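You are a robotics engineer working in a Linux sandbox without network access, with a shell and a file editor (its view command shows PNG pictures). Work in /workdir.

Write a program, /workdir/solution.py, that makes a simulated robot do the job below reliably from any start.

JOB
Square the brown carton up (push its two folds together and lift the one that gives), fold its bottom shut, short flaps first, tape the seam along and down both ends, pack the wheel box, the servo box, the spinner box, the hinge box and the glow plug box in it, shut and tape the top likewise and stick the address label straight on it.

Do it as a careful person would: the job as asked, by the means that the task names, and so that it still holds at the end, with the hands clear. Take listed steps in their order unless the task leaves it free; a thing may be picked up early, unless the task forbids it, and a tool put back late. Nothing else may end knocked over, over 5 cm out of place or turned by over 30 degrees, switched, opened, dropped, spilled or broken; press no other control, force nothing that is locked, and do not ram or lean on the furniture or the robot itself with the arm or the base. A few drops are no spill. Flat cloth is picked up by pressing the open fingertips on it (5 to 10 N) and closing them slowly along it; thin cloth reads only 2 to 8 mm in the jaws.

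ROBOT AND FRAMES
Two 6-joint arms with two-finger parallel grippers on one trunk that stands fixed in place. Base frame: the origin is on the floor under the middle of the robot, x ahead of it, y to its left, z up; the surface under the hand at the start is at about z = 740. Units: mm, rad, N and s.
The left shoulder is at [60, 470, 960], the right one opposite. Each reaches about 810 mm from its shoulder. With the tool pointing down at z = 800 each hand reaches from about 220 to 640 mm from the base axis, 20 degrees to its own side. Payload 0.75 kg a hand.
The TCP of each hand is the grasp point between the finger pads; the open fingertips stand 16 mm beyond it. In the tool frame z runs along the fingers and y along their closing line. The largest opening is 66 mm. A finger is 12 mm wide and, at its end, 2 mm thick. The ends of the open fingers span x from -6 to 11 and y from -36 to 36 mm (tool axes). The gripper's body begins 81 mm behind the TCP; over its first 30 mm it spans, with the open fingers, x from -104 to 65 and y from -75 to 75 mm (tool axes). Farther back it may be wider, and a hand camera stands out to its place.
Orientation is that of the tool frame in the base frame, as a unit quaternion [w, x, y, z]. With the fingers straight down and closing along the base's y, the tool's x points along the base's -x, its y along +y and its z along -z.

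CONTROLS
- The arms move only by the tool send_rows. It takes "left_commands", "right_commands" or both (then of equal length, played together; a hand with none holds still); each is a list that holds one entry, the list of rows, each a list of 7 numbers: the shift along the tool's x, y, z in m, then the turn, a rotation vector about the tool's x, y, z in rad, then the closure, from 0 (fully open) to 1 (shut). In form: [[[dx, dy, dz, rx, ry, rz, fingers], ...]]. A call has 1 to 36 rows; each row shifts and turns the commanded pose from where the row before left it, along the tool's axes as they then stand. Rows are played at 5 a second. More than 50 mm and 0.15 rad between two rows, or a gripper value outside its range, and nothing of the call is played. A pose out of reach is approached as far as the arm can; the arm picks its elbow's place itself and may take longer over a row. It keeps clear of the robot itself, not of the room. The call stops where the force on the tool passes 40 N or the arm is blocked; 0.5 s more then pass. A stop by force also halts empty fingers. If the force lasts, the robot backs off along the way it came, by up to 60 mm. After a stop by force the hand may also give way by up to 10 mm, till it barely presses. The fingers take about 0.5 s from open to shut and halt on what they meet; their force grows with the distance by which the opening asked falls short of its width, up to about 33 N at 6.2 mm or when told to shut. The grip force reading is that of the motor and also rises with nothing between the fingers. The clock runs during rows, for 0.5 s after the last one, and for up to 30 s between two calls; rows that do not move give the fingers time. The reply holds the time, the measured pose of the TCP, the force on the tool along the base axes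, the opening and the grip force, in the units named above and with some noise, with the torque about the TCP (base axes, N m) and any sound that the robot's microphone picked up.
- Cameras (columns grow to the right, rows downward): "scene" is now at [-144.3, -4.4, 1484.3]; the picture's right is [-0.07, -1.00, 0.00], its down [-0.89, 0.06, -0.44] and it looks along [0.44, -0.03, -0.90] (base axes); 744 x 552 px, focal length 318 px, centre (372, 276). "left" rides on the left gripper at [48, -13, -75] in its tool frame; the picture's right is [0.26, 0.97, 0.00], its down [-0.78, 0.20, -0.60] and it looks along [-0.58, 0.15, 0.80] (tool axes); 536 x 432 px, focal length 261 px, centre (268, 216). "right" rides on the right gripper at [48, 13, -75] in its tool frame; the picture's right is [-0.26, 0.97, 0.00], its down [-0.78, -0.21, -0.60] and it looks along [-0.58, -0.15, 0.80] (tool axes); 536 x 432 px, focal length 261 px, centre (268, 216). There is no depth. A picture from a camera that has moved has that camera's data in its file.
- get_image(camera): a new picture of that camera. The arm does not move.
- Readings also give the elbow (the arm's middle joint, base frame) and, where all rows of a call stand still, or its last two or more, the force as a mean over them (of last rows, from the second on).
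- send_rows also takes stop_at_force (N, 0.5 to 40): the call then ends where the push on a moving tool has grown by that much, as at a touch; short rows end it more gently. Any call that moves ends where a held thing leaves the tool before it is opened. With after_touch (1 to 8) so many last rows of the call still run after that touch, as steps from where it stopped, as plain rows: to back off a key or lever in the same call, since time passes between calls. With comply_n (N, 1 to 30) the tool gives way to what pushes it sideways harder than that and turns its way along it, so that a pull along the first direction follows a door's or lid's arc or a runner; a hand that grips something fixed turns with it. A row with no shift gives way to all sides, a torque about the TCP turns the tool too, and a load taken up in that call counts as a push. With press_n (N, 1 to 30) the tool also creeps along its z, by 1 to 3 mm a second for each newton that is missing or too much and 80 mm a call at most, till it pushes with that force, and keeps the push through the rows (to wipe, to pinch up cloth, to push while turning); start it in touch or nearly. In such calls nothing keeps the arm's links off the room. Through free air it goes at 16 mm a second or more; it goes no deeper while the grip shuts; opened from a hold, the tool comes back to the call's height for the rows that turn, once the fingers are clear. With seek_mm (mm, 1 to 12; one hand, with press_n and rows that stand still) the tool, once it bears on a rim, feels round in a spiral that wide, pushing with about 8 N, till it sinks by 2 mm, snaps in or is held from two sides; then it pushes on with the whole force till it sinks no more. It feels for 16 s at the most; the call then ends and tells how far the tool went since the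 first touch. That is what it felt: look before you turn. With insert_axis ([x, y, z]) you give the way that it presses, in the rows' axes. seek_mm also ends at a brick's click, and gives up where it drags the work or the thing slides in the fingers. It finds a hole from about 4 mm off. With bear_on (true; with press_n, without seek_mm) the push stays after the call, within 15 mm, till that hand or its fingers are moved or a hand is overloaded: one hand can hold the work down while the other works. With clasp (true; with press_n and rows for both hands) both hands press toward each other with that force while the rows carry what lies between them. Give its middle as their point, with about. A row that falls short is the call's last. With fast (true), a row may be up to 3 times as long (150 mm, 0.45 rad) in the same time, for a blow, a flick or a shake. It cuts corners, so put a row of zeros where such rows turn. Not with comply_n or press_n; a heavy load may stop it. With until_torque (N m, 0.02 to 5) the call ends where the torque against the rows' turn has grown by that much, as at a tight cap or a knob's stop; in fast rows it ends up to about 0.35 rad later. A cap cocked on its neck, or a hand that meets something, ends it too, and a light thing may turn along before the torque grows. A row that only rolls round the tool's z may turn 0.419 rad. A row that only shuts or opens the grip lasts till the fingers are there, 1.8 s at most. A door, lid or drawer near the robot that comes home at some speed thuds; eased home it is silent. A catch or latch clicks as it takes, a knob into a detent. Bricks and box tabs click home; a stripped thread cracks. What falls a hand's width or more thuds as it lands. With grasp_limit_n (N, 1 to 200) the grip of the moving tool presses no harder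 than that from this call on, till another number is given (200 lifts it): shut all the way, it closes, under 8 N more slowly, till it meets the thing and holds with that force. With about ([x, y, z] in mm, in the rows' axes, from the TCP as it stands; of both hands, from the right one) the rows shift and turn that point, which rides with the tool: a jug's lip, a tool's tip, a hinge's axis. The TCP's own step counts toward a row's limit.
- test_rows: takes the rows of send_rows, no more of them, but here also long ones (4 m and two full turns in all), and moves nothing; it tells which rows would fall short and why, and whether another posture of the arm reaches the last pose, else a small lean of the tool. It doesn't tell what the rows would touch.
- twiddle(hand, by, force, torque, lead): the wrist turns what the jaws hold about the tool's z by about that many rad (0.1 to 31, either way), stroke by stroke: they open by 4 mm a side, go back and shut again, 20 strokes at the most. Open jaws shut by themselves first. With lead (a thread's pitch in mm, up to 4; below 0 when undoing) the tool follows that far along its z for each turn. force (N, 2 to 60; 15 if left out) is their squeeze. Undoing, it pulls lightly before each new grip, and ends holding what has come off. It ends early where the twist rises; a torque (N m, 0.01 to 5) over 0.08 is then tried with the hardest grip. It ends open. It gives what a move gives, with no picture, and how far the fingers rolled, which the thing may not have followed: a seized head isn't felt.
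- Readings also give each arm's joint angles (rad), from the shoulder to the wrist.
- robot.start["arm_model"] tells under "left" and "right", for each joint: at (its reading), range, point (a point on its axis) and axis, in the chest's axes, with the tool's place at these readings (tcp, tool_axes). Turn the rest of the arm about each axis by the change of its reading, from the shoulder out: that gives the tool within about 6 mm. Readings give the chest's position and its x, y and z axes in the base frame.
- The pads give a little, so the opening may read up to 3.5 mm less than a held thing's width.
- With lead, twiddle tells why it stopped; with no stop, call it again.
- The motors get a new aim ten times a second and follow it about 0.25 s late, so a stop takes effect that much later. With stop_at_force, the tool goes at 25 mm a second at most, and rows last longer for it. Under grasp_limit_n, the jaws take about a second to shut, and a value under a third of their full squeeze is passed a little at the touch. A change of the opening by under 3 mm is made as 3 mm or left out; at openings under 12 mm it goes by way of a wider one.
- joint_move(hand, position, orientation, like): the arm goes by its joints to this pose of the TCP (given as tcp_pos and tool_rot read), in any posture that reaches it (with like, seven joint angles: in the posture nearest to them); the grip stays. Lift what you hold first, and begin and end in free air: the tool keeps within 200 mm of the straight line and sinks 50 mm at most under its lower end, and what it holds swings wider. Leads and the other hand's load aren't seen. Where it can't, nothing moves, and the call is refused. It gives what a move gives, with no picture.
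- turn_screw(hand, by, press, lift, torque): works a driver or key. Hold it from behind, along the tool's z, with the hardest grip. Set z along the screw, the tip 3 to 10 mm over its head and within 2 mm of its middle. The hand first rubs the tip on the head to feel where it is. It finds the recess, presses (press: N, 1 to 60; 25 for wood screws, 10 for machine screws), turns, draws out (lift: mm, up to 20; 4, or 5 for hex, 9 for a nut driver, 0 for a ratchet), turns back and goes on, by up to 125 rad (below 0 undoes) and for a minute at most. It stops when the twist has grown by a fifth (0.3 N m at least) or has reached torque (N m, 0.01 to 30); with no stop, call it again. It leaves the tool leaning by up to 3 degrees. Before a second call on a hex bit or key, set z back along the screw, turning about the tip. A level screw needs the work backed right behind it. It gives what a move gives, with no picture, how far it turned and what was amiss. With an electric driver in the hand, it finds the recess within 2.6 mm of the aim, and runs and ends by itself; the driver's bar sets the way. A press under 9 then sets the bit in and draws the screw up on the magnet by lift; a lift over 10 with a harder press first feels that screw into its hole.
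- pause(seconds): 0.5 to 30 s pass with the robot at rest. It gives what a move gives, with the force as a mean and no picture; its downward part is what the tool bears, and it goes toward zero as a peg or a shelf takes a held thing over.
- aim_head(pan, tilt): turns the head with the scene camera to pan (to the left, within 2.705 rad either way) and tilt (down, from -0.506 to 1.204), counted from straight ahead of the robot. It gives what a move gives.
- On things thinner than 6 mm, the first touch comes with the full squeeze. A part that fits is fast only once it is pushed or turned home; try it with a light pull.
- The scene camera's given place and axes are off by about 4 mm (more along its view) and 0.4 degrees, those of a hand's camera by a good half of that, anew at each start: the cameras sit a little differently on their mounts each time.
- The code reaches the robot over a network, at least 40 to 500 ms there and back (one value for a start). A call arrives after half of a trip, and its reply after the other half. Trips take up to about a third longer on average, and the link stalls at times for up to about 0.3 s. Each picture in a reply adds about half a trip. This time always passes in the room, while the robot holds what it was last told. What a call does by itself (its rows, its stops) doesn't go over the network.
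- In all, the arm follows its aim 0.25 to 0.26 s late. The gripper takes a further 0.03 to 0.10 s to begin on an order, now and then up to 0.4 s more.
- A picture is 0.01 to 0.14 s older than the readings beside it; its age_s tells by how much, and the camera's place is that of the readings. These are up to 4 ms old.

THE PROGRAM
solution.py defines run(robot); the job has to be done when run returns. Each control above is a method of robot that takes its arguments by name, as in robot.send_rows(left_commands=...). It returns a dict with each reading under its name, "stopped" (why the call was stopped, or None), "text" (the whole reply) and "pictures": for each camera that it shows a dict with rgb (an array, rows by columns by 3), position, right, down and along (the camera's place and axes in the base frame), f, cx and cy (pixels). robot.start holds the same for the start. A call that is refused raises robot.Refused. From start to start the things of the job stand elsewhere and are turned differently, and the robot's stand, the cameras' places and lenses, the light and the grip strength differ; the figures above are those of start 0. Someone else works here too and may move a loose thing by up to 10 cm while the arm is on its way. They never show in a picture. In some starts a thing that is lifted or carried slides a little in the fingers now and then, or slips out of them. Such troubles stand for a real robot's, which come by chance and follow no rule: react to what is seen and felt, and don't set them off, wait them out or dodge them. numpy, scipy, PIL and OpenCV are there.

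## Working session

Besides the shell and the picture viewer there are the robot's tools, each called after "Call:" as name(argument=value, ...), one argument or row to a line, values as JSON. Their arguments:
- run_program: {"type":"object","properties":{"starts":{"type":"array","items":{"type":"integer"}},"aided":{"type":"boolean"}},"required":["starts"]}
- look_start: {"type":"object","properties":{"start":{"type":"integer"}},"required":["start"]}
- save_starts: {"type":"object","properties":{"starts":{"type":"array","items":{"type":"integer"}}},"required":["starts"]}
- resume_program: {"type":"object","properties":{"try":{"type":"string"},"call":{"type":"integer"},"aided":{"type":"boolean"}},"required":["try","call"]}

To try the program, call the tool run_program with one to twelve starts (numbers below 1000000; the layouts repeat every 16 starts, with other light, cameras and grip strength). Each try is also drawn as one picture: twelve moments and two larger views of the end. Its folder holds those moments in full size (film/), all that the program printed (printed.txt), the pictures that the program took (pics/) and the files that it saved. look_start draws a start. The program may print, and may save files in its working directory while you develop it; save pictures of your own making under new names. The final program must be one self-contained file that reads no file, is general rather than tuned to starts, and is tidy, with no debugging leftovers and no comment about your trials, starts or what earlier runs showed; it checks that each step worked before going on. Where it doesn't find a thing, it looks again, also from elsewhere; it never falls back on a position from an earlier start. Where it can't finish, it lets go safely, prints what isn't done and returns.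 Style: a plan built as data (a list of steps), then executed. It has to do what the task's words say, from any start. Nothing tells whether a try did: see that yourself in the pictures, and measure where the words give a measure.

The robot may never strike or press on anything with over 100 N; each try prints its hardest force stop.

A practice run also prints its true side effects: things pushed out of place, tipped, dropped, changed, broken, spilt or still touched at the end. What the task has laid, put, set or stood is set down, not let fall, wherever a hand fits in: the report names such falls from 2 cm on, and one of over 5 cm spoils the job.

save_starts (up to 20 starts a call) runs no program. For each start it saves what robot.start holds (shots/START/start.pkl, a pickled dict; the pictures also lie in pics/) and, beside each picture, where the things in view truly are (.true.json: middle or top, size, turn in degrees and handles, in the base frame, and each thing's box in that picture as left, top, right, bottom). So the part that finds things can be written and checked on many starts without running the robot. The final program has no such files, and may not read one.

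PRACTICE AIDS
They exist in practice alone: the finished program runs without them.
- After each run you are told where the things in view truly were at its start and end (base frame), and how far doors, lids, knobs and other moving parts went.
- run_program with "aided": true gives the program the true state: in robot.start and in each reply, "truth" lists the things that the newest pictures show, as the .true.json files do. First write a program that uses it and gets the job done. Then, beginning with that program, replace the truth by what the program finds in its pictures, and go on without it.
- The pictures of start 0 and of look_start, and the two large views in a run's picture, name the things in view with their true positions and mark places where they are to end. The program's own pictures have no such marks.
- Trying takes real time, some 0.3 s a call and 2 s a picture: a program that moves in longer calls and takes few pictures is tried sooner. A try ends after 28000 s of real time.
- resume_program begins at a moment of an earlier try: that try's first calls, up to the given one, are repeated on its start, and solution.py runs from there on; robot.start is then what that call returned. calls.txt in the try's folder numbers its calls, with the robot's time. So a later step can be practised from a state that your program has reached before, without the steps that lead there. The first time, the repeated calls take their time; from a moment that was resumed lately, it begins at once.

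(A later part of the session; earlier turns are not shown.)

```bash
cd /workdir && cat src/20_sight.py dev/harness.py dev/lib2.py
```

```text
# ---------------------------------------------------------------- pictures

class View:
    """A picture, where its camera truly was, and what parts of the robot stood in its way."""

    def __init__(self, picture, arm=None, blockers=(np.zeros((0, 3)), np.zeros(0))):
        self.rgb = np.asarray(picture['rgb'], np.float32)
        self.focal, self.middle = picture['f'], vec(picture['cx'], picture['cy'])
        axes = Rotation.from_matrix(np.column_stack([picture['right'], picture['down'], picture['along']]))
        self.pose = self.told = pose(picture['position'], axes.as_matrix())
        self.arm, self.blockers = arm, blockers
        if arm:
            self.joints = arm.joints.copy()
            self.residue = inverse(arm.ideal(arm.joints)) @ arm.read_pose
            self.mount = inverse(arm.read_pose) @ self.told
            self.pose = self.placed(arm.errors)

    def placed(self, errors):
        """The camera's pose under a guess at its errors (those of its arm, if it rides on one)."""
        if not self.arm:
            return self.told @ pose(errors[:3], rot(errors[3:]))
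        mount = pose(self.mount[:3, 3] + errors[12:15], rot(errors[15:18]) @ self.mount[:3, :3])
        return self.arm.true(self.joints, errors) @ self.residue @ mount

    @property
    def eye(self):
        return self.pose[:3, 3]

    def project(self, points, camera=None):
        local = apply(inverse(self.pose if camera is None else camera), points)
        return local[..., :2] / np.maximum(local[..., 2:], 1) * self.focal + self.middle

    def sees(self, points, margin=4):
        """Which points lie inside the picture and are not hidden by the robot."""
        pixels = self.project(points)
        inside = ((pixels > margin) & (pixels < vec(*self.rgb.shape[1::-1]) - margin)).all(-1)
        centres, radii = self.blockers[0] - self.eye, self.blockers[1]
        far = norm(points - self.eye, axis=-1, keepdims=True)
        depth = (points - self.eye) / far @ centres.T
        square = (centres ** 2).sum(1)
        blocked = (depth > 0) & (depth < far) & (square - depth ** 2 < radii ** 2) & (square > 2 * radii ** 2)
        return inside & ~blocked.any(-1)

    def sample(self, pixels, image):
        """The image's values at an array of pixel places; zero outside it."""
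        grid = (pixels - 0.5).astype(np.float32).reshape(-1, pixels.shape[-2], 2)
        parts = [cv2.remap(image, grid[i:i + 30000], None, cv2.INTER_LINEAR) for i in range(0, len(grid), 30000)]
        return np.concatenate(parts).reshape(pixels.shape[:-1] + image.shape[2:])

    def at(self, points, image):
        return self.sample(self.project(points), image)

    def profiles(self, pixels, normals, offsets, image):
        """The image along short lines through the pixels, smoothed a little across them."""
        lines = pixels[:, None] + normals[:, None] * offsets[..., None]
        return sum(self.sample(lines + k * normals[:, None, ::-1] * (1, -1), image) for k in (-1, 0, 1)) / 3

    def balance(self, grey):
        """Works out colour measures, given the colour that the bare bench has in this camera."""
        red, green, blue = np.moveaxis(cv2.GaussianBlur(self.rgb, (0, 0), 0.6) / np.float32(grey), 2, 0)
        self.light = (red + green + blue) / 3
        chroma = np.dstack([red - (green + blue) / 2, 0.866 * (green - blue)]) / (self.light[..., None] + 0.08)
        self.chroma = chroma.astype(np.float32)
        return self

    def tint(self, hue, spread, low, high):
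        """0 to 1 for each pixel: how far its colour goes from low to high toward a hue (degrees)."""
        a, b = self.chroma[..., 0], self.chroma[..., 1]
        off = np.abs(wrap(np.arctan2(b, a) - rad(hue)))
        return (ramp(np.hypot(a, b), low, high) * ramp(off, rad(1.3 * spread), rad(0.7 * spread))).astype(np.float32)


def ramp(values, low, high):
    return np.clip((values - low) / (high - low), 0, 1)


def peaks(scores, offsets):
    """For each row of scores, the offset of its peak and the score there (zero if the peak is at an end)."""
    rows, best = np.arange(len(scores)), scores.argmax(1)
    k = np.clip(best, 1, len(offsets) - 2)
    a, b, c = (scores[rows, k + d] for d in (-1, 0, 1))
    share = np.clip(0.5 * (a - c) / np.minimum(a - 2 * b + c, -1e-6), -1, 1)
    return offsets[k] + share * (offsets[1] - offsets[0]), np.where(best == k, b, 0)


def grid(xs, ys, z=0):
    return np.array([(x, y, z) for x in xs for y in ys], float)


def on_bench(x, y, yaw):
    return pose((x, y, BENCH), rot_z(yaw))


def plan_of(frame):
    return vec(*frame[:2, 3], yaw_of(frame[:3, 0]))


# ---------------------------------------------------------------- fitting shapes to pictures
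# A shape is an array of convex solids, each given by its corners.

SIGNS = np.array([(x, y, z) for x in (-1, 1) for y in (-1, 1) for z in (-1, 1)], float)


def cuboid(low, high):
    return (vec(*high) + low + SIGNS * (vec(*high) - low)) / 2


def outline(view, shape, count=150):
    """Points along a shape's outline, as weights on its corners, and the outward normals in the picture."""
    pixels = view.project(shape).reshape(-1, 2)
    hulls = [k * len(solid) + cv2.convexHull(np.float32(solid), returnPoints=False).ravel()
             for k, solid in enumerate(pixels.reshape(len(shape), -1, 2))]
    starts, ends = np.concatenate(hulls), np.concatenate([np.roll(hull, -1) for hull in hulls])
    runs = pixels[ends] - pixels[starts]
    lengths = norm(runs, axis=1) + 1e-9
    normals = runs[:, ::-1] * (1, -1) / lengths[:, None]
    spacing = max(1.5, cv2.arcLength(cv2.convexHull(np.float32(pixels)), True) / count)
    counts = np.round(lengths / spacing).astype(int)
    edge = np.repeat(np.arange(len(counts)), counts)
    share = np.concatenate([(np.arange(n) + 0.5) / max(n, 1) for n in counts])
    weights = np.zeros((len(edge), len(pixels)))
    weights[np.arange(len(edge)), starts[edge]], weights[np.arange(len(edge)), ends[edge]] = 1 - share, share
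    beside = view.project(weights @ shape.reshape(-1, 3)) + 0.2 * normals[edge]
    beyond = beside @ normals.T - (pixels[starts] * normals).sum(1)
    firsts = np.cumsum([0] + [len(hull) for hull in hulls[:-1]])
    free = (np.maximum.reduceat(beyond, firsts, axis=1) > 0).all(1)
    return weights[free], normals[edge][free]


def search(view, image, shape, frame, reach, yaws, step):
    """Shifts (by up to reach) and turns a shape's frame to where the image best shows it. Returns frame and score."""
    steps = np.arange(-reach, reach + 1e-6, step)
    shifts = grid(steps, steps)
    best = frame, 0
    for yaw in yaws:
        trial = turned(frame, yaw * Z, frame[:3, 3])
        weights, normals = outline(view, apply(trial, shape), 70)
        points = weights @ apply(trial, shape).reshape(-1, 3)
        out = 1.2 * step * normals @ view.pose[:3, :2].T
        scores = (view.at(points - out + shifts[:, None], image) - view.at(points + out + shifts[:, None], image))
        scores = scores.mean(1) if len(points) else np.zeros(1)
        if scores.max() > best[1]:
            best = shifted(trial, shifts[scores.argmax()]), scores.max()
    return best


def edges(view, image, shape, reach):
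    """Where the image falls off near a shape's outline: weights, normals, pixels, and how many points are in sight."""
    weights, normals = outline(view, shape)
    seen = view.sees(weights @ shape.reshape(-1, 3))
    weights, normals = weights[seen], normals[seen]
    if not seen.any():
        return weights, normals, normals, 0
    pixels = view.project(weights @ shape.reshape(-1, 3))
    offsets = np.arange(-reach - 2.5, reach + 2.51, 0.5)
    kernel = np.float32([[1, 2, 3, 3, 2, 0, -2, -3, -3, -2, -1]]) / 11
    falls = cv2.filter2D(view.profiles(pixels, normals, offsets, image), -1, kernel)[:, 5:-5]
    shift, fall = peaks(falls - 0.1 * (offsets[5:-5] / reach) ** 2, offsets[5:-5])
    found = fall > 0.25
    return weights[found], normals[found], (pixels + normals * shift[:, None])[found], seen.sum()


def fit(sights, guess, spread, reaches=(8, 5, 3, 3)):
    """Fits parameters so that shapes match pictures. A sight is (view, image, function from parameters to shape).
    Returns the parameters and the share of the outline in sight that the pictures bear out."""
    steps, support = np.zeros(len(guess)), 0.0
    for reach in reaches:
        found = [edges(view, image, shape(guess + steps * spread), reach) for view, image, shape in sights]

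        def misses(trial):
            return np.concatenate([((view.project(w @ shape(guess + trial * spread).reshape(-1, 3)) - p) * n).sum(1)
                                   for (view, _, shape), (w, n, p, _) in zip(sights, found)] + [1.5 * trial])

        result = least_squares(misses, steps, loss='cauchy', f_scale=reach / 3, max_nfev=8)
        steps = result.x
        support = (np.abs(result.fun[:-len(guess)]) < 1.5).sum() / max(30, sum(entry[3] for entry in found))
    return guess + steps * spread, support


# ---------------------------------------------------------------- the mat, by which all cameras are calibrated

MAT_HALF, LINE_HALF = vec(145, 210, 0), vec(140.7, 205.7, 0)
MAT = cuboid(-MAT_HALF, MAT_HALF)[None]
LINE = np.vstack([grid((-1, 1), np.linspace(-0.96, 0.96, 44)), grid(np.linspace(-0.95, 0.95, 30), (-1, 1))])
LINE_INWARD = -np.trunc(LINE)
ARM_ERRORS = np.r_[0.02, 0.015, 0.015, 0.05, 0.04, 0.04, [8] * 3, [0.005] * 3, [2] * 3, [0.003] * 3]
HEAD_ERRORS = vec(4, 4, 7, 0.006, 0.006, 0.006)


def bluish(view):
    return view.tint(215, 40, 0.12, 0.35)


def cardlike(view):
    return view.tint(35, 24, 0.1, 0.3)


def line_points(mat):
    return apply(mat, LINE * LINE_HALF + 0.3 * Z)


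def line_marks(view, mat, reach):
    """Where the mat's white line shows near its expected place: which points, their normals and pixels."""
    points, inward = line_points(mat), LINE_INWARD @ mat[:3, :3].T
    pixels = view.project(points)
    runs = view.project(points + np.cross(inward, Z)) - pixels
    normals = runs[:, ::-1] * (1, -1) / (norm(runs, axis=1, keepdims=True) + 1e-9)
    scale = ((view.project(points + inward) - pixels) * normals).sum(1, keepdims=True)
    normals, beside = normals * np.sign(scale), np.maximum(1.6, 2.5 * np.abs(scale))
    offsets = np.arange(-reach, reach + 0.1, 0.5)
    on, inner, outer = (view.profiles(pixels, normals, offsets + k * beside, view.light) for k in (0, 1, -1))
    on_mat = view.profiles(pixels, normals, offsets + 1.6 * beside, bluish(view)) > 0.5
    shift, height = peaks((2 * on - inner - outer) * on_mat * (on > np.maximum(inner, outer)), offsets)
    found = (height > 0.15) & view.sees(points, -reach)
    return found, normals[found], (pixels + normals * shift[:, None])[found]


def calibrate(views, spread, place, reaches):
    """Fits errors so that the mat's line falls where the pictures show it. place(errors) gives the mat's frame and
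    the cameras' poses. Returns the errors and, for each view, how many points of the line agree."""
    steps = np.zeros(len(spread))
    for reach in reaches:
        mat, cameras = place(steps * spread)
        for view, camera in zip(views, cameras):
            view.pose = camera
        marks = [line_marks(view, mat, reach) for view in views]

        def misses(trial):
            mat, cameras = place(trial * spread)
            return [((view.project(line_points(mat)[found], camera) - pixels) * normals).sum(1)
                    for view, camera, (found, normals, pixels) in zip(views, cameras, marks)]

        steps = least_squares(lambda trial: np.concatenate(misses(trial) + [0.8 * trial]), steps, max_nfev=10,
                              loss='soft_l1' if reach > 8 else 'cauchy', f_scale=max(0.6, reach / 8)).x
    return steps * spread, [int((np.abs(miss) < 0.8).sum()) for miss in misses(steps)]


def bench_grey(views, mat):
    """The colour of the bare bench in some views of one camera."""
    spots = apply(mat, grid(np.linspace(-155, 100, 18), (-300, -260, -230, 230, 260, 300, 350, 400)))
    colours = np.vstack([view.at(spots, view.rgb)[view.sees(spots)] for view in views])
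    if len(colours) < 30:
        raise Trouble('a camera does not see the bench')
    return np.median(colours, axis=0)


def find_mat(view):
    """The mat's frame and the head camera's errors."""
    view.balance(np.median(view.at(grid(range(300, 650, 10), range(-650, 450, 10), BENCH), view.rgb), axis=0))
    covered = cv2.blur(np.maximum(bluish(view), 0.7 * cardlike(view)), (5, 5))
    rough, _ = search(view, covered, MAT, on_bench(440, -80, 0), 220, rad(np.arange(-12, 13, 3)), 7)
    view.balance(bench_grey([view], rough))
    errors, agree = calibrate([view], np.r_[30, 30, 0.1, HEAD_ERRORS],
                              lambda e: (on_bench(*(plan_of(rough) + e[:3])), [view.placed(e[3:])]), (8, 5, 3, 2))
    if agree[0] < 25:
        raise Trouble('the packing mat is not to be seen')
    return on_bench(*(plan_of(rough) + errors[:3])), errors[3:]

# ================= development harness =================
import pickle, builtins, base64, traceback, zlib
np.set_printoptions(precision=1, suppress=True, linewidth=200)
def log(*a):
    with open('out.txt','a') as f: builtins.print(*a,file=f)
class Spy:
    def __init__(s,robot): s.r=robot; s.start=robot.start; s.Refused=robot.Refused; s.n=0; s.truth={}; s.k=0; s.t=0
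    def __getattr__(s,name):
        f=getattr(s.r,name)
        def g(**kw):
            r=f(**kw)
            if name!='test_rows': s.n+=1
            s.t=r.get('t',s.t)
            if 'truth' in r and name=='get_image': s.truth.update({t['name']:t for t in r['truth']}); s.new=[t['name'] for t in r['truth']]
            extra=[l for l in r['text'].split('\n') if not l.startswith(('t:','left_','right_','left joints','right joints','chest','head','stops so','taken'))]
            if extra and name!='test_rows': log('   TEXT',s.n,[e[:200] for e in extra])
            return r
        return g
_play=Body.play
VERB=[1]
def _p(self,tracks,widths=None,**o):
    goals={a:a.true(t[-1]) for a,t in tracks.items()}
    r=_play(self,tracks,widths,**o)
    if VERB[0]:
      for a,g in goals.items():
        log(f'{self.robot.n:3d} {self.robot.t:5.0f}s',a.side[0],'goal',g[:3,3].round(),'err',a.at[:3,3]-g[:3,3],'%.1f'%deg(gap(a.at,g)[1]),'F',a.force,'w',a.width,'g',self.reply[a.side+'_grasp_force'],'STOP' if r else '')
    return r
Body.play=_p
def snap(b,*cams,keys=()):
    b.robot.truth={}
    for c in cams or ('scene',):
        r=b.call('get_image',camera=c); p=r['pictures'][c]; b.robot.k+=1
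        cv2.imwrite(f's{b.robot.k:02d}_{c[0]}.png',p['rgb'][:,:,::-1]); pickle.dump((View(p,getattr(b,c,None)).pose,p['f'],p['cx'],p['cy'],b.left.at,b.right.at,r.get('truth')),open(f's{b.robot.k:02d}_{c[0]}.pkl','wb'))
    T=b.robot.truth
    log(f'   snap{b.robot.k} call {b.robot.n}',' '.join(''.join(w[0] for w in n.split()[2:])+'='+str(int(t['now'])) for n,t in sorted(T.items()) if 'now' in t and 'brown' in n),*[(n.split()[-1],t['centre'],t['yaw'],t['tilt']) for n,t in T.items() if n=='brown carton' or any(k in n for k in keys)])
    return T
def save(obj,b,name):
    r=b.robot; b.robot=None; rep=b.reply; b.reply={k:v for k,v in rep.items() if k not in('pictures','truth')}
    def plain(o):
        return o
    import sys,types
    m=sys.modules.setdefault('sol',types.ModuleType('sol'))
    for k,v in list(globals().items()):
        if isinstance(v,type) and v.__module__ in('<run_path>','__main__','sol'): v.__module__='sol'; setattr(m,k,v)
    pickle.dump((r.n,obj),open(f'state_{name}.pkl','wb')); b.robot=r; b.reply=rep
    log('== saved',name,'at call',r.n,'t',r.t)
def restore(robot):
    import sys,types
    m=sys.modules.setdefault('sol',types.ModuleType('sol'))
    for k,v in list(globals().items()):
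        if isinstance(v,type) and v.__module__ in('<run_path>','__main__','sol'): v.__module__='sol'; setattr(m,k,v)
    n,obj=pickle.loads(zlib.decompress(base64.b64decode(STATE))); robot.n=n
    b=getattr(obj,'body',obj); b.robot=robot
    return obj
def run(robot):
    try: experiment(Spy(robot))
    except Exception: log(traceback.format_exc())
CAL2={'left':[0.02266, 0.0066, 0.00244, -0.07545, -0.01612, -0.01877, -2.58425, -2.8796, 0.54702, 0.002, -0.0053, -0.00029, -0.30448, 3.2258, 1.61033, 0.00145, 0.00406, 0.00016],'right':[0.0128, -0.00071, -0.0074, -0.0345, -0.03146, 0.02749, -6.64075, 0.21559, 0.07606, -1e-05, 0.00407, 0.00021, 1.32824, -0.99176, 0.34194, 0.00211, -0.00087, 4e-05]}
def furnish(b,mat=(415,-85)):
    fresh=Body(b.robot).obstacles; b.obstacles={**getattr(b,'obstacles',{}),**fresh}
    for a in b.arms:
        if not hasattr(a,'load'): a.load=np.zeros((0,4))
    b.obstacles['leaflet']=(pose((mat[0]+145,mat[1]+20,740),rot_y(.42))@pose((40,0,150)),vec(40,210,160))
    b.obstacles['feeder']=(pose((mat[0]+150,mat[1]-290,777)),vec(78,60,39))
    return b
def begin2(robot):
    if STATE: return furnish(restore(robot))
    b=furnish(Body(robot))
    for a in b.arms: a.errors=np.array(CAL2[a.side]); b.anchor(a)
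    b.call('aim_head',pan=-0.1,tilt=0.9)
    return b
def parts(T):
    for n,t in T.items():
        if n.startswith('brown') and 'inside' not in n: log('      ',n[13:] or 'front',t['centre'],t.get('now',''))
def standing(T,default):
    """frame: x along the seam (toward the left wall), z up, origin on the bench"""
    if 'brown carton' not in T: return default
    t=T['brown carton']; u=heading(rad(t['yaw']+180)); th=rad(T['brown carton left wall']['now']) if 'brown carton left wall' in T else PI/2
    c=vec(*t['centre'])+76.75*(np.sin(th)*np.cross(u,Z)-np.cos(th)*u); c[2]=740
    return pose(c,rot_z(yaw_of(u)))
def grasp(g=30,flip=-1): return tool_at(vec(50,0,-19),tool_axes((np.sin(rad(g)),0,-np.cos(rad(g))),y=Y*flip),(0,0,17))
GUN=np.array([(-45,0,0,22),(-15,0,0,22),(15,0,0,22),(50,0,0,26),(126,27,0,62),(180,0,0,38),(210,-20,0,34),(236,-34,0,31)],float)
def gun_at(F,s,z,lean,y=0,roll=0):
    return F@tool_at(vec(s,y,z),rot_x(rad(roll))@np.column_stack([-Z,-X,Y])@rot_z(rad(lean)),(237,-32,0))
def pickup(G,GR,end):
    """tool poses: tip the gun up on its nose, then turn it to the end attitude (a gun pose)"""
    NOSE=(245,-34,-29); yaw=yaw_of(G[:3,0]); n0=apply(G,NOSE); out=[]
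    for be in (0,15,30,45):
        out.append(tool_at(n0-heading(yaw)*1.2*be,rot_z(yaw)@rot_y(rad(be)),NOSE))
    y1=yaw+(yaw_of(end[:3,2])-yaw)%(2*PI); g0=apply(out[-1],(50,0,0)); g1=apply(end,(50,0,0))
    for k,be,up in ((0,53,.3),(.15,58,.6),(.3,65,.9),(.45,70,1),(.6,75,1),(.8,85,1),(1,90,1)):
        p=g0+k**1.5*(g1-g0); p[2]=g0[2]+up*(g1[2]-g0[2])
        out.append(tool_at(p,rot_z(yaw+k*(y1-yaw))@rot_y(rad(be)),(50,0,0)))
    return [g@GR for g in out]
def aim(eye,target,arm):
    s=arm.sign; cam=tool_axes((-.58,-.15*s,.8),x=vec(-.26*s,.97,0)); a=unit(target-eye); r=-unit(np.cross(a,Z))
    return tool_at(eye,np.column_stack([r,np.cross(a,r),a])@cam.T,(48,13*s,-75))
def clasp(arm,C,z,tilt,press,swerve=0,flip=1):
    """open fingertips on the end wall; C = body frame (centre of walls); flip=1: housing toward -z of C"""
    out=-arm.sign*X; t=rad(tilt)
    ax=rot_z(rad(swerve))@tool_axes(-out*np.cos(t)-Z*np.sin(t),x=flip*(Z*np.cos(t)-out*np.sin(t)))
    tips=np.array([(x,y,17) for x in(-6,11) for y in(-34,34)])@ax.T
    lead=tips[np.argmax(-tips@out)]
    return C@pose(out*(113.5-press-lead@out)+Y*(34*np.sign(lead[1])-lead[1])+Z*(z-tips.mean(0)[2]),ax)
def body(T,default=None):
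    n='brown carton inside'
    if 'brown carton' not in T: return default
    t=T['brown carton']; u=heading(rad(t['yaw'])); u*=np.sign(u[1]) ; c=vec(*t['centre']); 
    if n in T: c[:2]=T[n]['top'][:2]
    return pose(c,rot_z(yaw_of(u)))
DIAG=np.arctan2(78.5,113.5)
def cradle(arm,D,tilt,press,w=1):
    """D: frame at the grip height, x along the diagonal toward the left hand"""
    s=-arm.sign; t=rad(tilt); out=s*X
    ax=tool_axes(-out*np.cos(t)-Z*np.sin(t),x=Z*np.cos(t)-out*np.sin(t))
    lead=np.interp(tilt,(-10,10),(-6,11))
    return D@tool_at(out*(138-30.6-press)+w*s*12.4*Y,ax,(lead,0,17))
def shift2(b,F,G,lift=4):
    L,R=b.arms
    def pinch(arm,F,f,up=0): return F@pose((-arm.sign*111.75,0,162+up),tool_axes((0,0,-1),y=f*X))
    P={a:a.easiest([[pinch(a,F,f,50),pinch(a,F,f),pinch(a,F,f,lift)]+[pinch(a,blend(F,G,k/4),f,lift) for k in(1,2,3,4)]+[pinch(a,G,f),pinch(a,G,f,50)] for f in(1,-1)]) for a in b.arms}
    b.swing(P,widths={L:36,R:36}); b.move({a:P[a][1] for a in b.arms}); b.grip({L:0,R:0}); v=VERB[0]; VERB[0]=1
    b.move({a:P[a][2:-1] for a in b.arms},speed=80); VERB[0]=v; b.grip({L:30,R:30}); b.move({a:P[a][-1] for a in b.arms})
def upright(T,default):
    t=T.get('brown carton inside')
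    return pose((*t['top'][:2],740),rot_z(rad(t['yaw']%180))) if t else default
```

```bash
cd /workdir && for e in 13 14 15 16 17 21; do echo "#### e$e"; cat dev/e$e.py; done
```

```text
#### e13
def parts(T):
    for n,t in T.items():
        if n.startswith('brown') and 'inside' not in n: log('      ',n[13:] or 'front',t['centre'],t.get('yaw'),t.get('tilt'),t.get('now',''))
def experiment(robot):
    b=begin2(robot); L,R=b.arms; VERB[0]=0
    F=pose((416,-120,0)); dz={L:0,R:0}
    def tip(arm,y,z,t): return F@tool_at(vec(0,y,z+dz[arm]),tool_axes((0,arm.sign*np.sin(rad(t)),-np.cos(rad(t))),x=X),(0,2*arm.sign,17))
    def now(arm): return apply(inverse(F)@arm.at,(0,2*arm.sign,17))-(0,0,dz[arm])
    b.swing({L:[tip(L,232,800,31)],R:[tip(R,-162,800,40)]},widths={L:0,R:0})
    b.move({L:tip(L,232,736,31),R:tip(R,-162,736,40)},speed=60,dwell=2); log('touch',now(L),now(R),L.force,R.force)
    if not globals().get('DRY'): dz={L:now(L)[2]-742,R:now(R)[2]-742.5}
    b.move({L:tip(L,230,747,31),R:tip(R,-160,756,40)},speed=60)
    def both(a,press,sh):
        C=vec(-sh,743.5)+150*vec(-np.cos(rad(a)),np.sin(rad(a))); d=unit(vec(220-sh,743.5)-C)
        return tip(L,220-sh-press,np.interp(a,(17,30,45),(741.5,745,749)),np.interp(a,(60,90),(31,43))),tip(R,*(C+press*d+(0,2*(a<20))),np.interp(a,(45,90),(40,55)))
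    def go(steps,**k):
        p=[both(*s) for s in steps]; b.move({L:[a for a,_ in p],R:[c for _,c in p]},**k)
    go([(2,-8,0)],speed=40,dwell=1); go([(2,18,0)],speed=25); go([(17,16,0)],speed=40)
    go([(25,10,0),(35,5,10),(45,3,25),(60,2,50),(75,2,70),(90,2,70)],speed=80); snap(b)
    def bent(rho,h1,h2,out=0,sh=70):
        r=rad(rho)
        return tip(L,-sh+220*np.cos(r)+1.5+out,743.5+220*np.sin(r)+h1,np.interp(rho,(0,20),(45,60))),tip(R,-sh-1.5-out,894.5-h2,60)
    def bend(steps,**k):
        p=[bent(*s) for s in steps]; b.move({L:[a for a,_ in p],R:[c for _,c in p]},**k)
    bend([(0,14,0),(10,14,0),(20,14,0)],speed=50); snap(b)
    bend([(30,14,0),(40,14,0),(46,14,0)],speed=70); b.call('pause',seconds=15); snap(b)
    bend([(40,14,0),(30,14,0),(20,14,0),(10,14,0),(2,10,0,3)],speed=90); snap(b)
    bend([(0,20,-6,20),(0,60,-30,50)],speed=80); snap(b); b.call('pause',seconds=10); snap(b)
    save(b,b,'tube')
#### e14
def parts(T):
    for n,t in T.items():
        if n.startswith('brown') and 'inside' not in n: log('      ',n[13:] or 'front',t['centre'],t.get('now',''))
def experiment(robot):
    b=begin2(robot); L,R=b.arms; VERB[0]=0
    c=vec(331,-81,895)
    def run(az,FL,t0=15):
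        grasp=lambda t:tool_axes(rot_y(rad(t))@heading(rad(az)),y=rot_y(rad(t))@Z*FL)
        p=c+vec(-37.5+16,10,0)
        G=pose(p,grasp(t0)); end=vec(400+77,-100)
        def at(t,lift):
            u=1-np.cos(rad(t)); xy=p[:2]+(end-p[:2])*u+(150*np.sin(rad(min(t,t0)))*(1-u),0)*np.ones(2)
            return pose((*xy,740+lift+236*np.sin(rad(t))+153*np.cos(rad(t))),grasp(max(t,t0)))
        return [shifted(G,-50*G[:3,2]),G]+[at(t,10) for t in (t0,30,45,60,75,90)]+[at(90,0)]
    P=R.easiest([run(az,FL) for az in (15,25) for FL in (1,-1)])
    b.obstacles['carton']=(pose((422,-86,817)),vec(126,126,78))
    b.swing({R:P},widths={R:40})
    b.move({R:P[1]},speed=80); b.grip({R:0})
    b.move({R:P[2:-1]}); b.move({R:P[-1]},speed=50)
    b.grip({R:30}); b.move({R:shifted(P[-1],-60*P[-1][:3,2])}); T=snap(b,'scene'); parts(T)
    b.obstacles['carton']=(pose((402,-100,866)),vec(80,126,126))
    cen=vec(402,-95,913); 
    if T:
        l,r=(vec(*T[f'brown carton {s} bottom flap']['centre']) for s in('left','right')); cen=(l+r)/2; cen[2]=913
    def tip(arm,al,r,t,flip,off=0):
        out=-arm.sign*Y; a=rad(al); along=-out*np.sin(rad(t))-Z*np.cos(rad(t))
        d=Z*np.cos(a)-out*np.sin(a); n=out*np.cos(a)+Z*np.sin(a)
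        corner=np.interp(t+al,(80,100),(1,-1))
        ax=tool_axes(along,x=-flip*out)
        return tool_at(cen+110*out+r*d+(3.5+off)*n,ax,(2.5+8.5*corner*flip,0,17))
    keys=[(0,60,35,25),(0,60,35,0),(15,60,35,0),(30,58,35,0),(60,50,30,0),(90,40,25,0),(115,34,20,0),(135,30,18,0)]
    P={a:a.easiest([[shifted(tip(a,*keys[0][:3],f,25),20*Z)]+[tip(a,al,r,t,f,o) for al,r,t,o in keys] for f in(1,-1)]) for a in b.arms}
    b.swing(P,widths={L:66,R:66}); b.move({a:P[a][1] for a in b.arms}); b.settle(L,R,tries=1); snap(b)
    save(b,b,'stand'); VERB[0]=1
    for i,j in((2,4),(4,5),(5,6),(6,7),(7,8),(8,9)):
        b.move({a:P[a][i:j] for a in b.arms},speed=40); snap(b)
    VERB[0]=0
    b.move({a:[P[a][6],shifted(P[a][6],vec(0,-a.sign*30,100))] for a in b.arms},speed=80); parts(snap(b))
    save(b,b,'short')
#### e15
def parts(T):
    for n,t in T.items():
        if n.startswith('brown') and 'inside' not in n: log('      ',n[13:] or 'front',t['centre'],t.get('now',''))
def standing(T,default):
    """frame: x along the seam (toward the left wall), z up, origin on the bench"""
    if 'brown carton' not in T: return default
    t=T['brown carton']; u=heading(rad(t['yaw']+180)); th=rad(T['brown carton left wall']['now']) if 'brown carton left wall' in T else PI/2
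    c=vec(*t['centre'])+76.75*(np.sin(th)*np.cross(u,Z)-np.cos(th)*u); c[2]=740
    return pose(c,rot_z(yaw_of(u)))
def experiment(robot):
    b=begin2(robot); L,R=b.arms
    F=standing(snap(b),pose((398,-109,740),rot_z(rad(94))))
    b.obstacles['carton']=(F@pose((0,0,126)),vec(114,80,126))
    def tip(arm,al,r,t,side,lat=22,off=0):
        out=-arm.sign*X; a=rad(al); along=-out*np.tan(rad(t))-Z+side*Y*np.tan(rad(lat))
        d=Z*np.cos(a)-out*np.sin(a); n=out*np.cos(a)+Z*np.sin(a)
        return F@tool_at(173*Z+110*out+r*d+(3.5+off)*n+side*25*Y,tool_axes(along,x=-side*Y),(11,0,17))
    keys=[(55,60,20,60),(75,58,20,3),(90,55,17,0),(110,55,16,0),(130,55,13,0),(145,55,8,0),(160,55,3,0),(172,55,0,0)]
    P={a:a.easiest([[tip(a,al,r,t,s,off=o) for al,r,t,o in keys] for s in(1,-1)]) for a in b.arms}
    VERB[0]=0; b.swing(P,widths={L:0,R:0}); b.move({a:P[a][1:6] for a in b.arms},speed=80); VERB[0]=1
    for i,j in((6,7),(7,8)):
        b.move({a:P[a][i:j] for a in b.arms},speed=40); snap(b)
    VERB[0]=0
    b.call('pause',seconds=5)
    b.move({a:P[a][6::-1] for a in b.arms},speed=80); snap(b)
    save(b,b,'short')
#### e16
def parts(T):
    for n,t in T.items():
        if n.startswith('brown') and 'inside' not in n: log('      ',n[13:] or 'front',t['centre'],t.get('now',''))
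def standing(T,default):
    """frame: x along the seam (toward the left wall), z up, origin on the bench"""
    if 'brown carton' not in T: return default
    t=T['brown carton']; u=heading(rad(t['yaw']+180)); th=rad(T['brown carton left wall']['now']) if 'brown carton left wall' in T else PI/2
    c=vec(*t['centre'])+76.75*(np.sin(th)*np.cross(u,Z)-np.cos(th)*u); c[2]=740
    return pose(c,rot_z(yaw_of(u)))
def grasp(g=30,flip=-1): return tool_at(vec(40,0,-19),tool_axes((np.sin(rad(g)),0,-np.cos(rad(g))),y=Y*flip),(0,0,17))
GUN=np.array([(-45,0,0,22),(-15,0,0,22),(15,0,0,22),(50,0,0,26),(126,27,0,62),(180,0,0,38),(210,-20,0,34),(236,-34,0,31)],float)
def gun_at(F,s,z,lean,y=0,roll=0):
    return F@tool_at(vec(s,y,z),rot_x(rad(roll))@np.column_stack([-Z,-X,Y])@rot_z(rad(lean)),(236,-34,0))
def experiment(robot):
    b=begin2(robot); L,R=b.arms; VERB[0]=0
    F=standing(snap(b),pose((398,-104,740),rot_z(rad(95))))
    b.obstacles['carton']=(F@pose((0,0,126)),vec(114,80,126))
    G=pose((385,-100,740),rot_z(rad(135)))
    def pinch(F,flip,up=0): return F@pose((0,76.75,234+up),tool_axes((.3,0,-1),y=flip*Y))
    P=R.easiest([[pinch(F,f,50),pinch(F,f),pinch(F,f,12),pinch(G,f,12),pinch(G,f,0),pinch(G,f,50)] for f in(1,-1)])
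    def long(arm,al,r,t,flip,off=0):
        out=arm.sign*Y; a=rad(al); t=t if arm is R else 22; along=-out*np.tan(rad(t))-Z-X*(arm is L)*np.tan(rad(45))
        d=Z*np.cos(a)-out*np.sin(a); n=out*np.cos(a)+Z*np.sin(a)
        corner=np.interp(t+al,(80,100),(1,-1))
        return G@tool_at(177*Z+75*out+r*d+(3.5+off)*n,tool_axes(along,x=-flip*out),(2.5+8.5*corner*flip,0,17))
    b.swing({L:[shifted(L.goal,vec(0,150,30))]})
    b.swing({R:P},widths={R:36}); b.move({R:P[1]}); b.grip({R:0}); b.move({R:P[2:5]},speed=80); b.grip({R:30}); b.move({R:P[5]})
    b.obstacles['carton']=(G@pose((0,0,126)),vec(114,80,126))
    G=standing(snap(b),G)
    keys=[(0,60,40,25),(0,60,40,0),(30,58,40,0),(60,52,35,0),(80,48,35,0),(97,48,35,0),(45,55,35,15)]
    P={a:a.easiest([[long(a,al,r,t,f,o) for al,r,t,o in keys] for f in(1,-1)]) for a in b.arms}
    b.swing(P,widths={L:0,R:66}); b.move({a:P[a][1] for a in b.arms}); VERB[0]=1
    for i in (2,3,4,5):
        b.move({a:P[a][i] for a in b.arms},speed=40); snap(b)
    VERB[0]=0
    b.move({a:[P[a][6],shifted(P[a][6],50*Z)] for a in b.arms},speed=80); parts(snap(b))
    save(b,b,'long')
#### e17
def parts(T):
    for n,t in T.items():
        if n.startswith('brown') and 'inside' not in n: log('      ',n[13:] or 'front',t['centre'],t.get('now',''))
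def standing(T,default):
    """frame: x along the seam (toward the left wall), z up, origin on the bench"""
    if 'brown carton' not in T: return default
    t=T['brown carton']; u=heading(rad(t['yaw']+180)); th=rad(T['brown carton left wall']['now']) if 'brown carton left wall' in T else PI/2
    c=vec(*t['centre'])+76.75*(np.sin(th)*np.cross(u,Z)-np.cos(th)*u); c[2]=740
    return pose(c,rot_z(yaw_of(u)))
def grasp(g=30,flip=-1): return tool_at(vec(50,0,-19),tool_axes((np.sin(rad(g)),0,-np.cos(rad(g))),y=Y*flip),(0,0,17))
GUN=np.array([(-45,0,0,22),(-15,0,0,22),(15,0,0,22),(50,0,0,26),(126,27,0,62),(180,0,0,38),(210,-20,0,34),(236,-34,0,31)],float)
def gun_at(F,s,z,lean,y=0,roll=0):
    return F@tool_at(vec(s,y,z),rot_x(rad(roll))@np.column_stack([-Z,-X,Y])@rot_z(rad(lean)),(236,-34,0))
def pickup(G,GR,end):
    """tool poses: tip the gun up on its nose, then turn it to the end attitude (a gun pose)"""
    NOSE=(245,-34,-29); yaw=yaw_of(G[:3,0]); n0=apply(G,NOSE); out=[]
    for be in (0,15,30,45):
        out.append(tool_at(n0-heading(yaw)*1.2*be,rot_z(yaw)@rot_y(rad(be)),NOSE))
    y1=yaw+(yaw_of(end[:3,2])-yaw)%(2*PI); g0=apply(out[-1],(50,0,0)); g1=apply(end,(50,0,0))
    for k,be,up in ((0,53,.3),(.15,58,.6),(.3,65,.9),(.45,70,1),(.6,75,1),(.8,85,1),(1,90,1)):
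        p=g0+k**1.5*(g1-g0); p[2]=g0[2]+up*(g1[2]-g0[2])
        out.append(tool_at(p,rot_z(yaw+k*(y1-yaw))@rot_y(rad(be)),(50,0,0)))
    return [g@GR for g in out]
def experiment(robot):
    b=begin2(robot); L,R=b.arms; VERB[0]=0
    F=standing(snap(b),pose((382,-100,740),rot_z(rad(135))))
    b.obstacles['carton']=(F@pose((0,0,116)),vec(114,80,116))
    GR=grasp(); G=pose((362,-543,769),rot_z(rad(5)))
    T=lambda s,z,l,y=0:gun_at(F,s,z,l,y)@GR
    U=pickup(G,GR,gun_at(F,-165,135,0))
    def hold(z,flip,s=55): return F@tool_at(vec(s,0,z),tool_axes((-1.2,0,-1),y=flip*Y),(2.5+8.5*flip,0,17))
    H=L.easiest([[hold(z,f) for z in (250,225,162)] for f in (1,-1)])
    b.swing({R:[shifted(U[0],90*Z)]+U+[T(-124,125,0),T(-124,180,0),T(-60,191,30),T(113,191,58),T(124,125,58)],L:H},widths={R:50,L:66}); b.move({R:U[0]},speed=100); b.grip({R:0})
    VERB[0]=1
    b.move({R:U[1:4]},speed=100); snap(b,keys=('gun',))
    b.move({R:U[4:]},speed=150); snap(b,keys=('gun',))
    R.load=np.c_[apply(inverse(GR),GUN[:,:3]),GUN[:,3]]
    b.move({L:H[1:]},speed=50); b.settle(R); snap(b,'scene','left',keys=('gun',))
    save(b,b,'gun')
    b.move({R:T(-112,125,0)},speed=30); snap(b,keys=('gun','tape'))
    b.move({R:[T(-112,175,0),T(-108,182,0),T(-95,184,5),T(-60,184,10)]},speed=30); snap(b,'scene','left',keys=('gun','tape'))
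    save(b,b,'top')
#### e21
def experiment(robot):
    b=begin2(robot); L,R=b.arms; VERB[0]=0
    F=standing(snap(b),pose((382,-100,740),rot_z(rad(135))))
    GR=grasp(); G=pose((362,-543,769),rot_z(rad(5)))
    T=lambda s,z,l,y=0:gun_at(F,s,z,l,y)@GR
    def go(*k,speed=35):
        b.move({R:[T(*p) for p in k]},speed=speed)
        log(b.robot.n,k[-1],'roller',apply(inverse(F)@R.at@inverse(GR),(237,-32,0)),'F',F[:3,:3].T@R.force,R.width)
    hold=lambda z,y=-56:F@tool_at(vec(30,y,z),tool_axes((-.6,1,-1),x=Y),(-6,0,17))
    go((-135,115,0)); go((-122,115,0)); go((-104,115,0)); go((-104,140,0)); go((-104,160,0)); go((-104,178,0)); go((-95,178,3)); go((-75,177,10)); go((-50,177,15)); snap(b)
    b.move({L:shifted(L.goal,vec(0,20,60))}); b.swing({L:[hold(220),hold(160)]},widths={L:0}); b.move({L:hold(160)},speed=50)
    go((0,177,20)); go((50,177,25)); go((90,178,30)); go((108,182,35)); snap(b); save(b,b,'edge')
    go((130,188,45),(145,188,58),(147,175,65),(130,172,68)); go((102,172,68)); go((100,150,68)); go((100,130,68)); go((100,112,68)); snap(b)
    go((112,112,55)); go((122,112,40)); go((135,112,32)); go((165,112,32)); go((190,150,20))
    b.move({L:hold(230)}); b.swing({L:[aim(apply(F,(260,-190,200)),apply(F,(120,0,150)),L)]},widths={L:66}); snap(b,'left')
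    U=pickup(G,GR,gun_at(F,-165,215,0))
    b.move({R:[T(170,230,20),T(0,230,10)]+U[:3:-1]}); b.move({R:U[3::-1]},speed=100); b.grip({R:50}); b.move({R:shifted(U[0],100*Z)}); R.load=np.zeros((0,4)); snap(b,keys=('gun',))
    save(b,b,'taped')
    b.swing({R:[aim(apply(F,(-270,60,270)),apply(F,(-110,0,150)),R)]},widths={R:66}); snap(b,'right')
```

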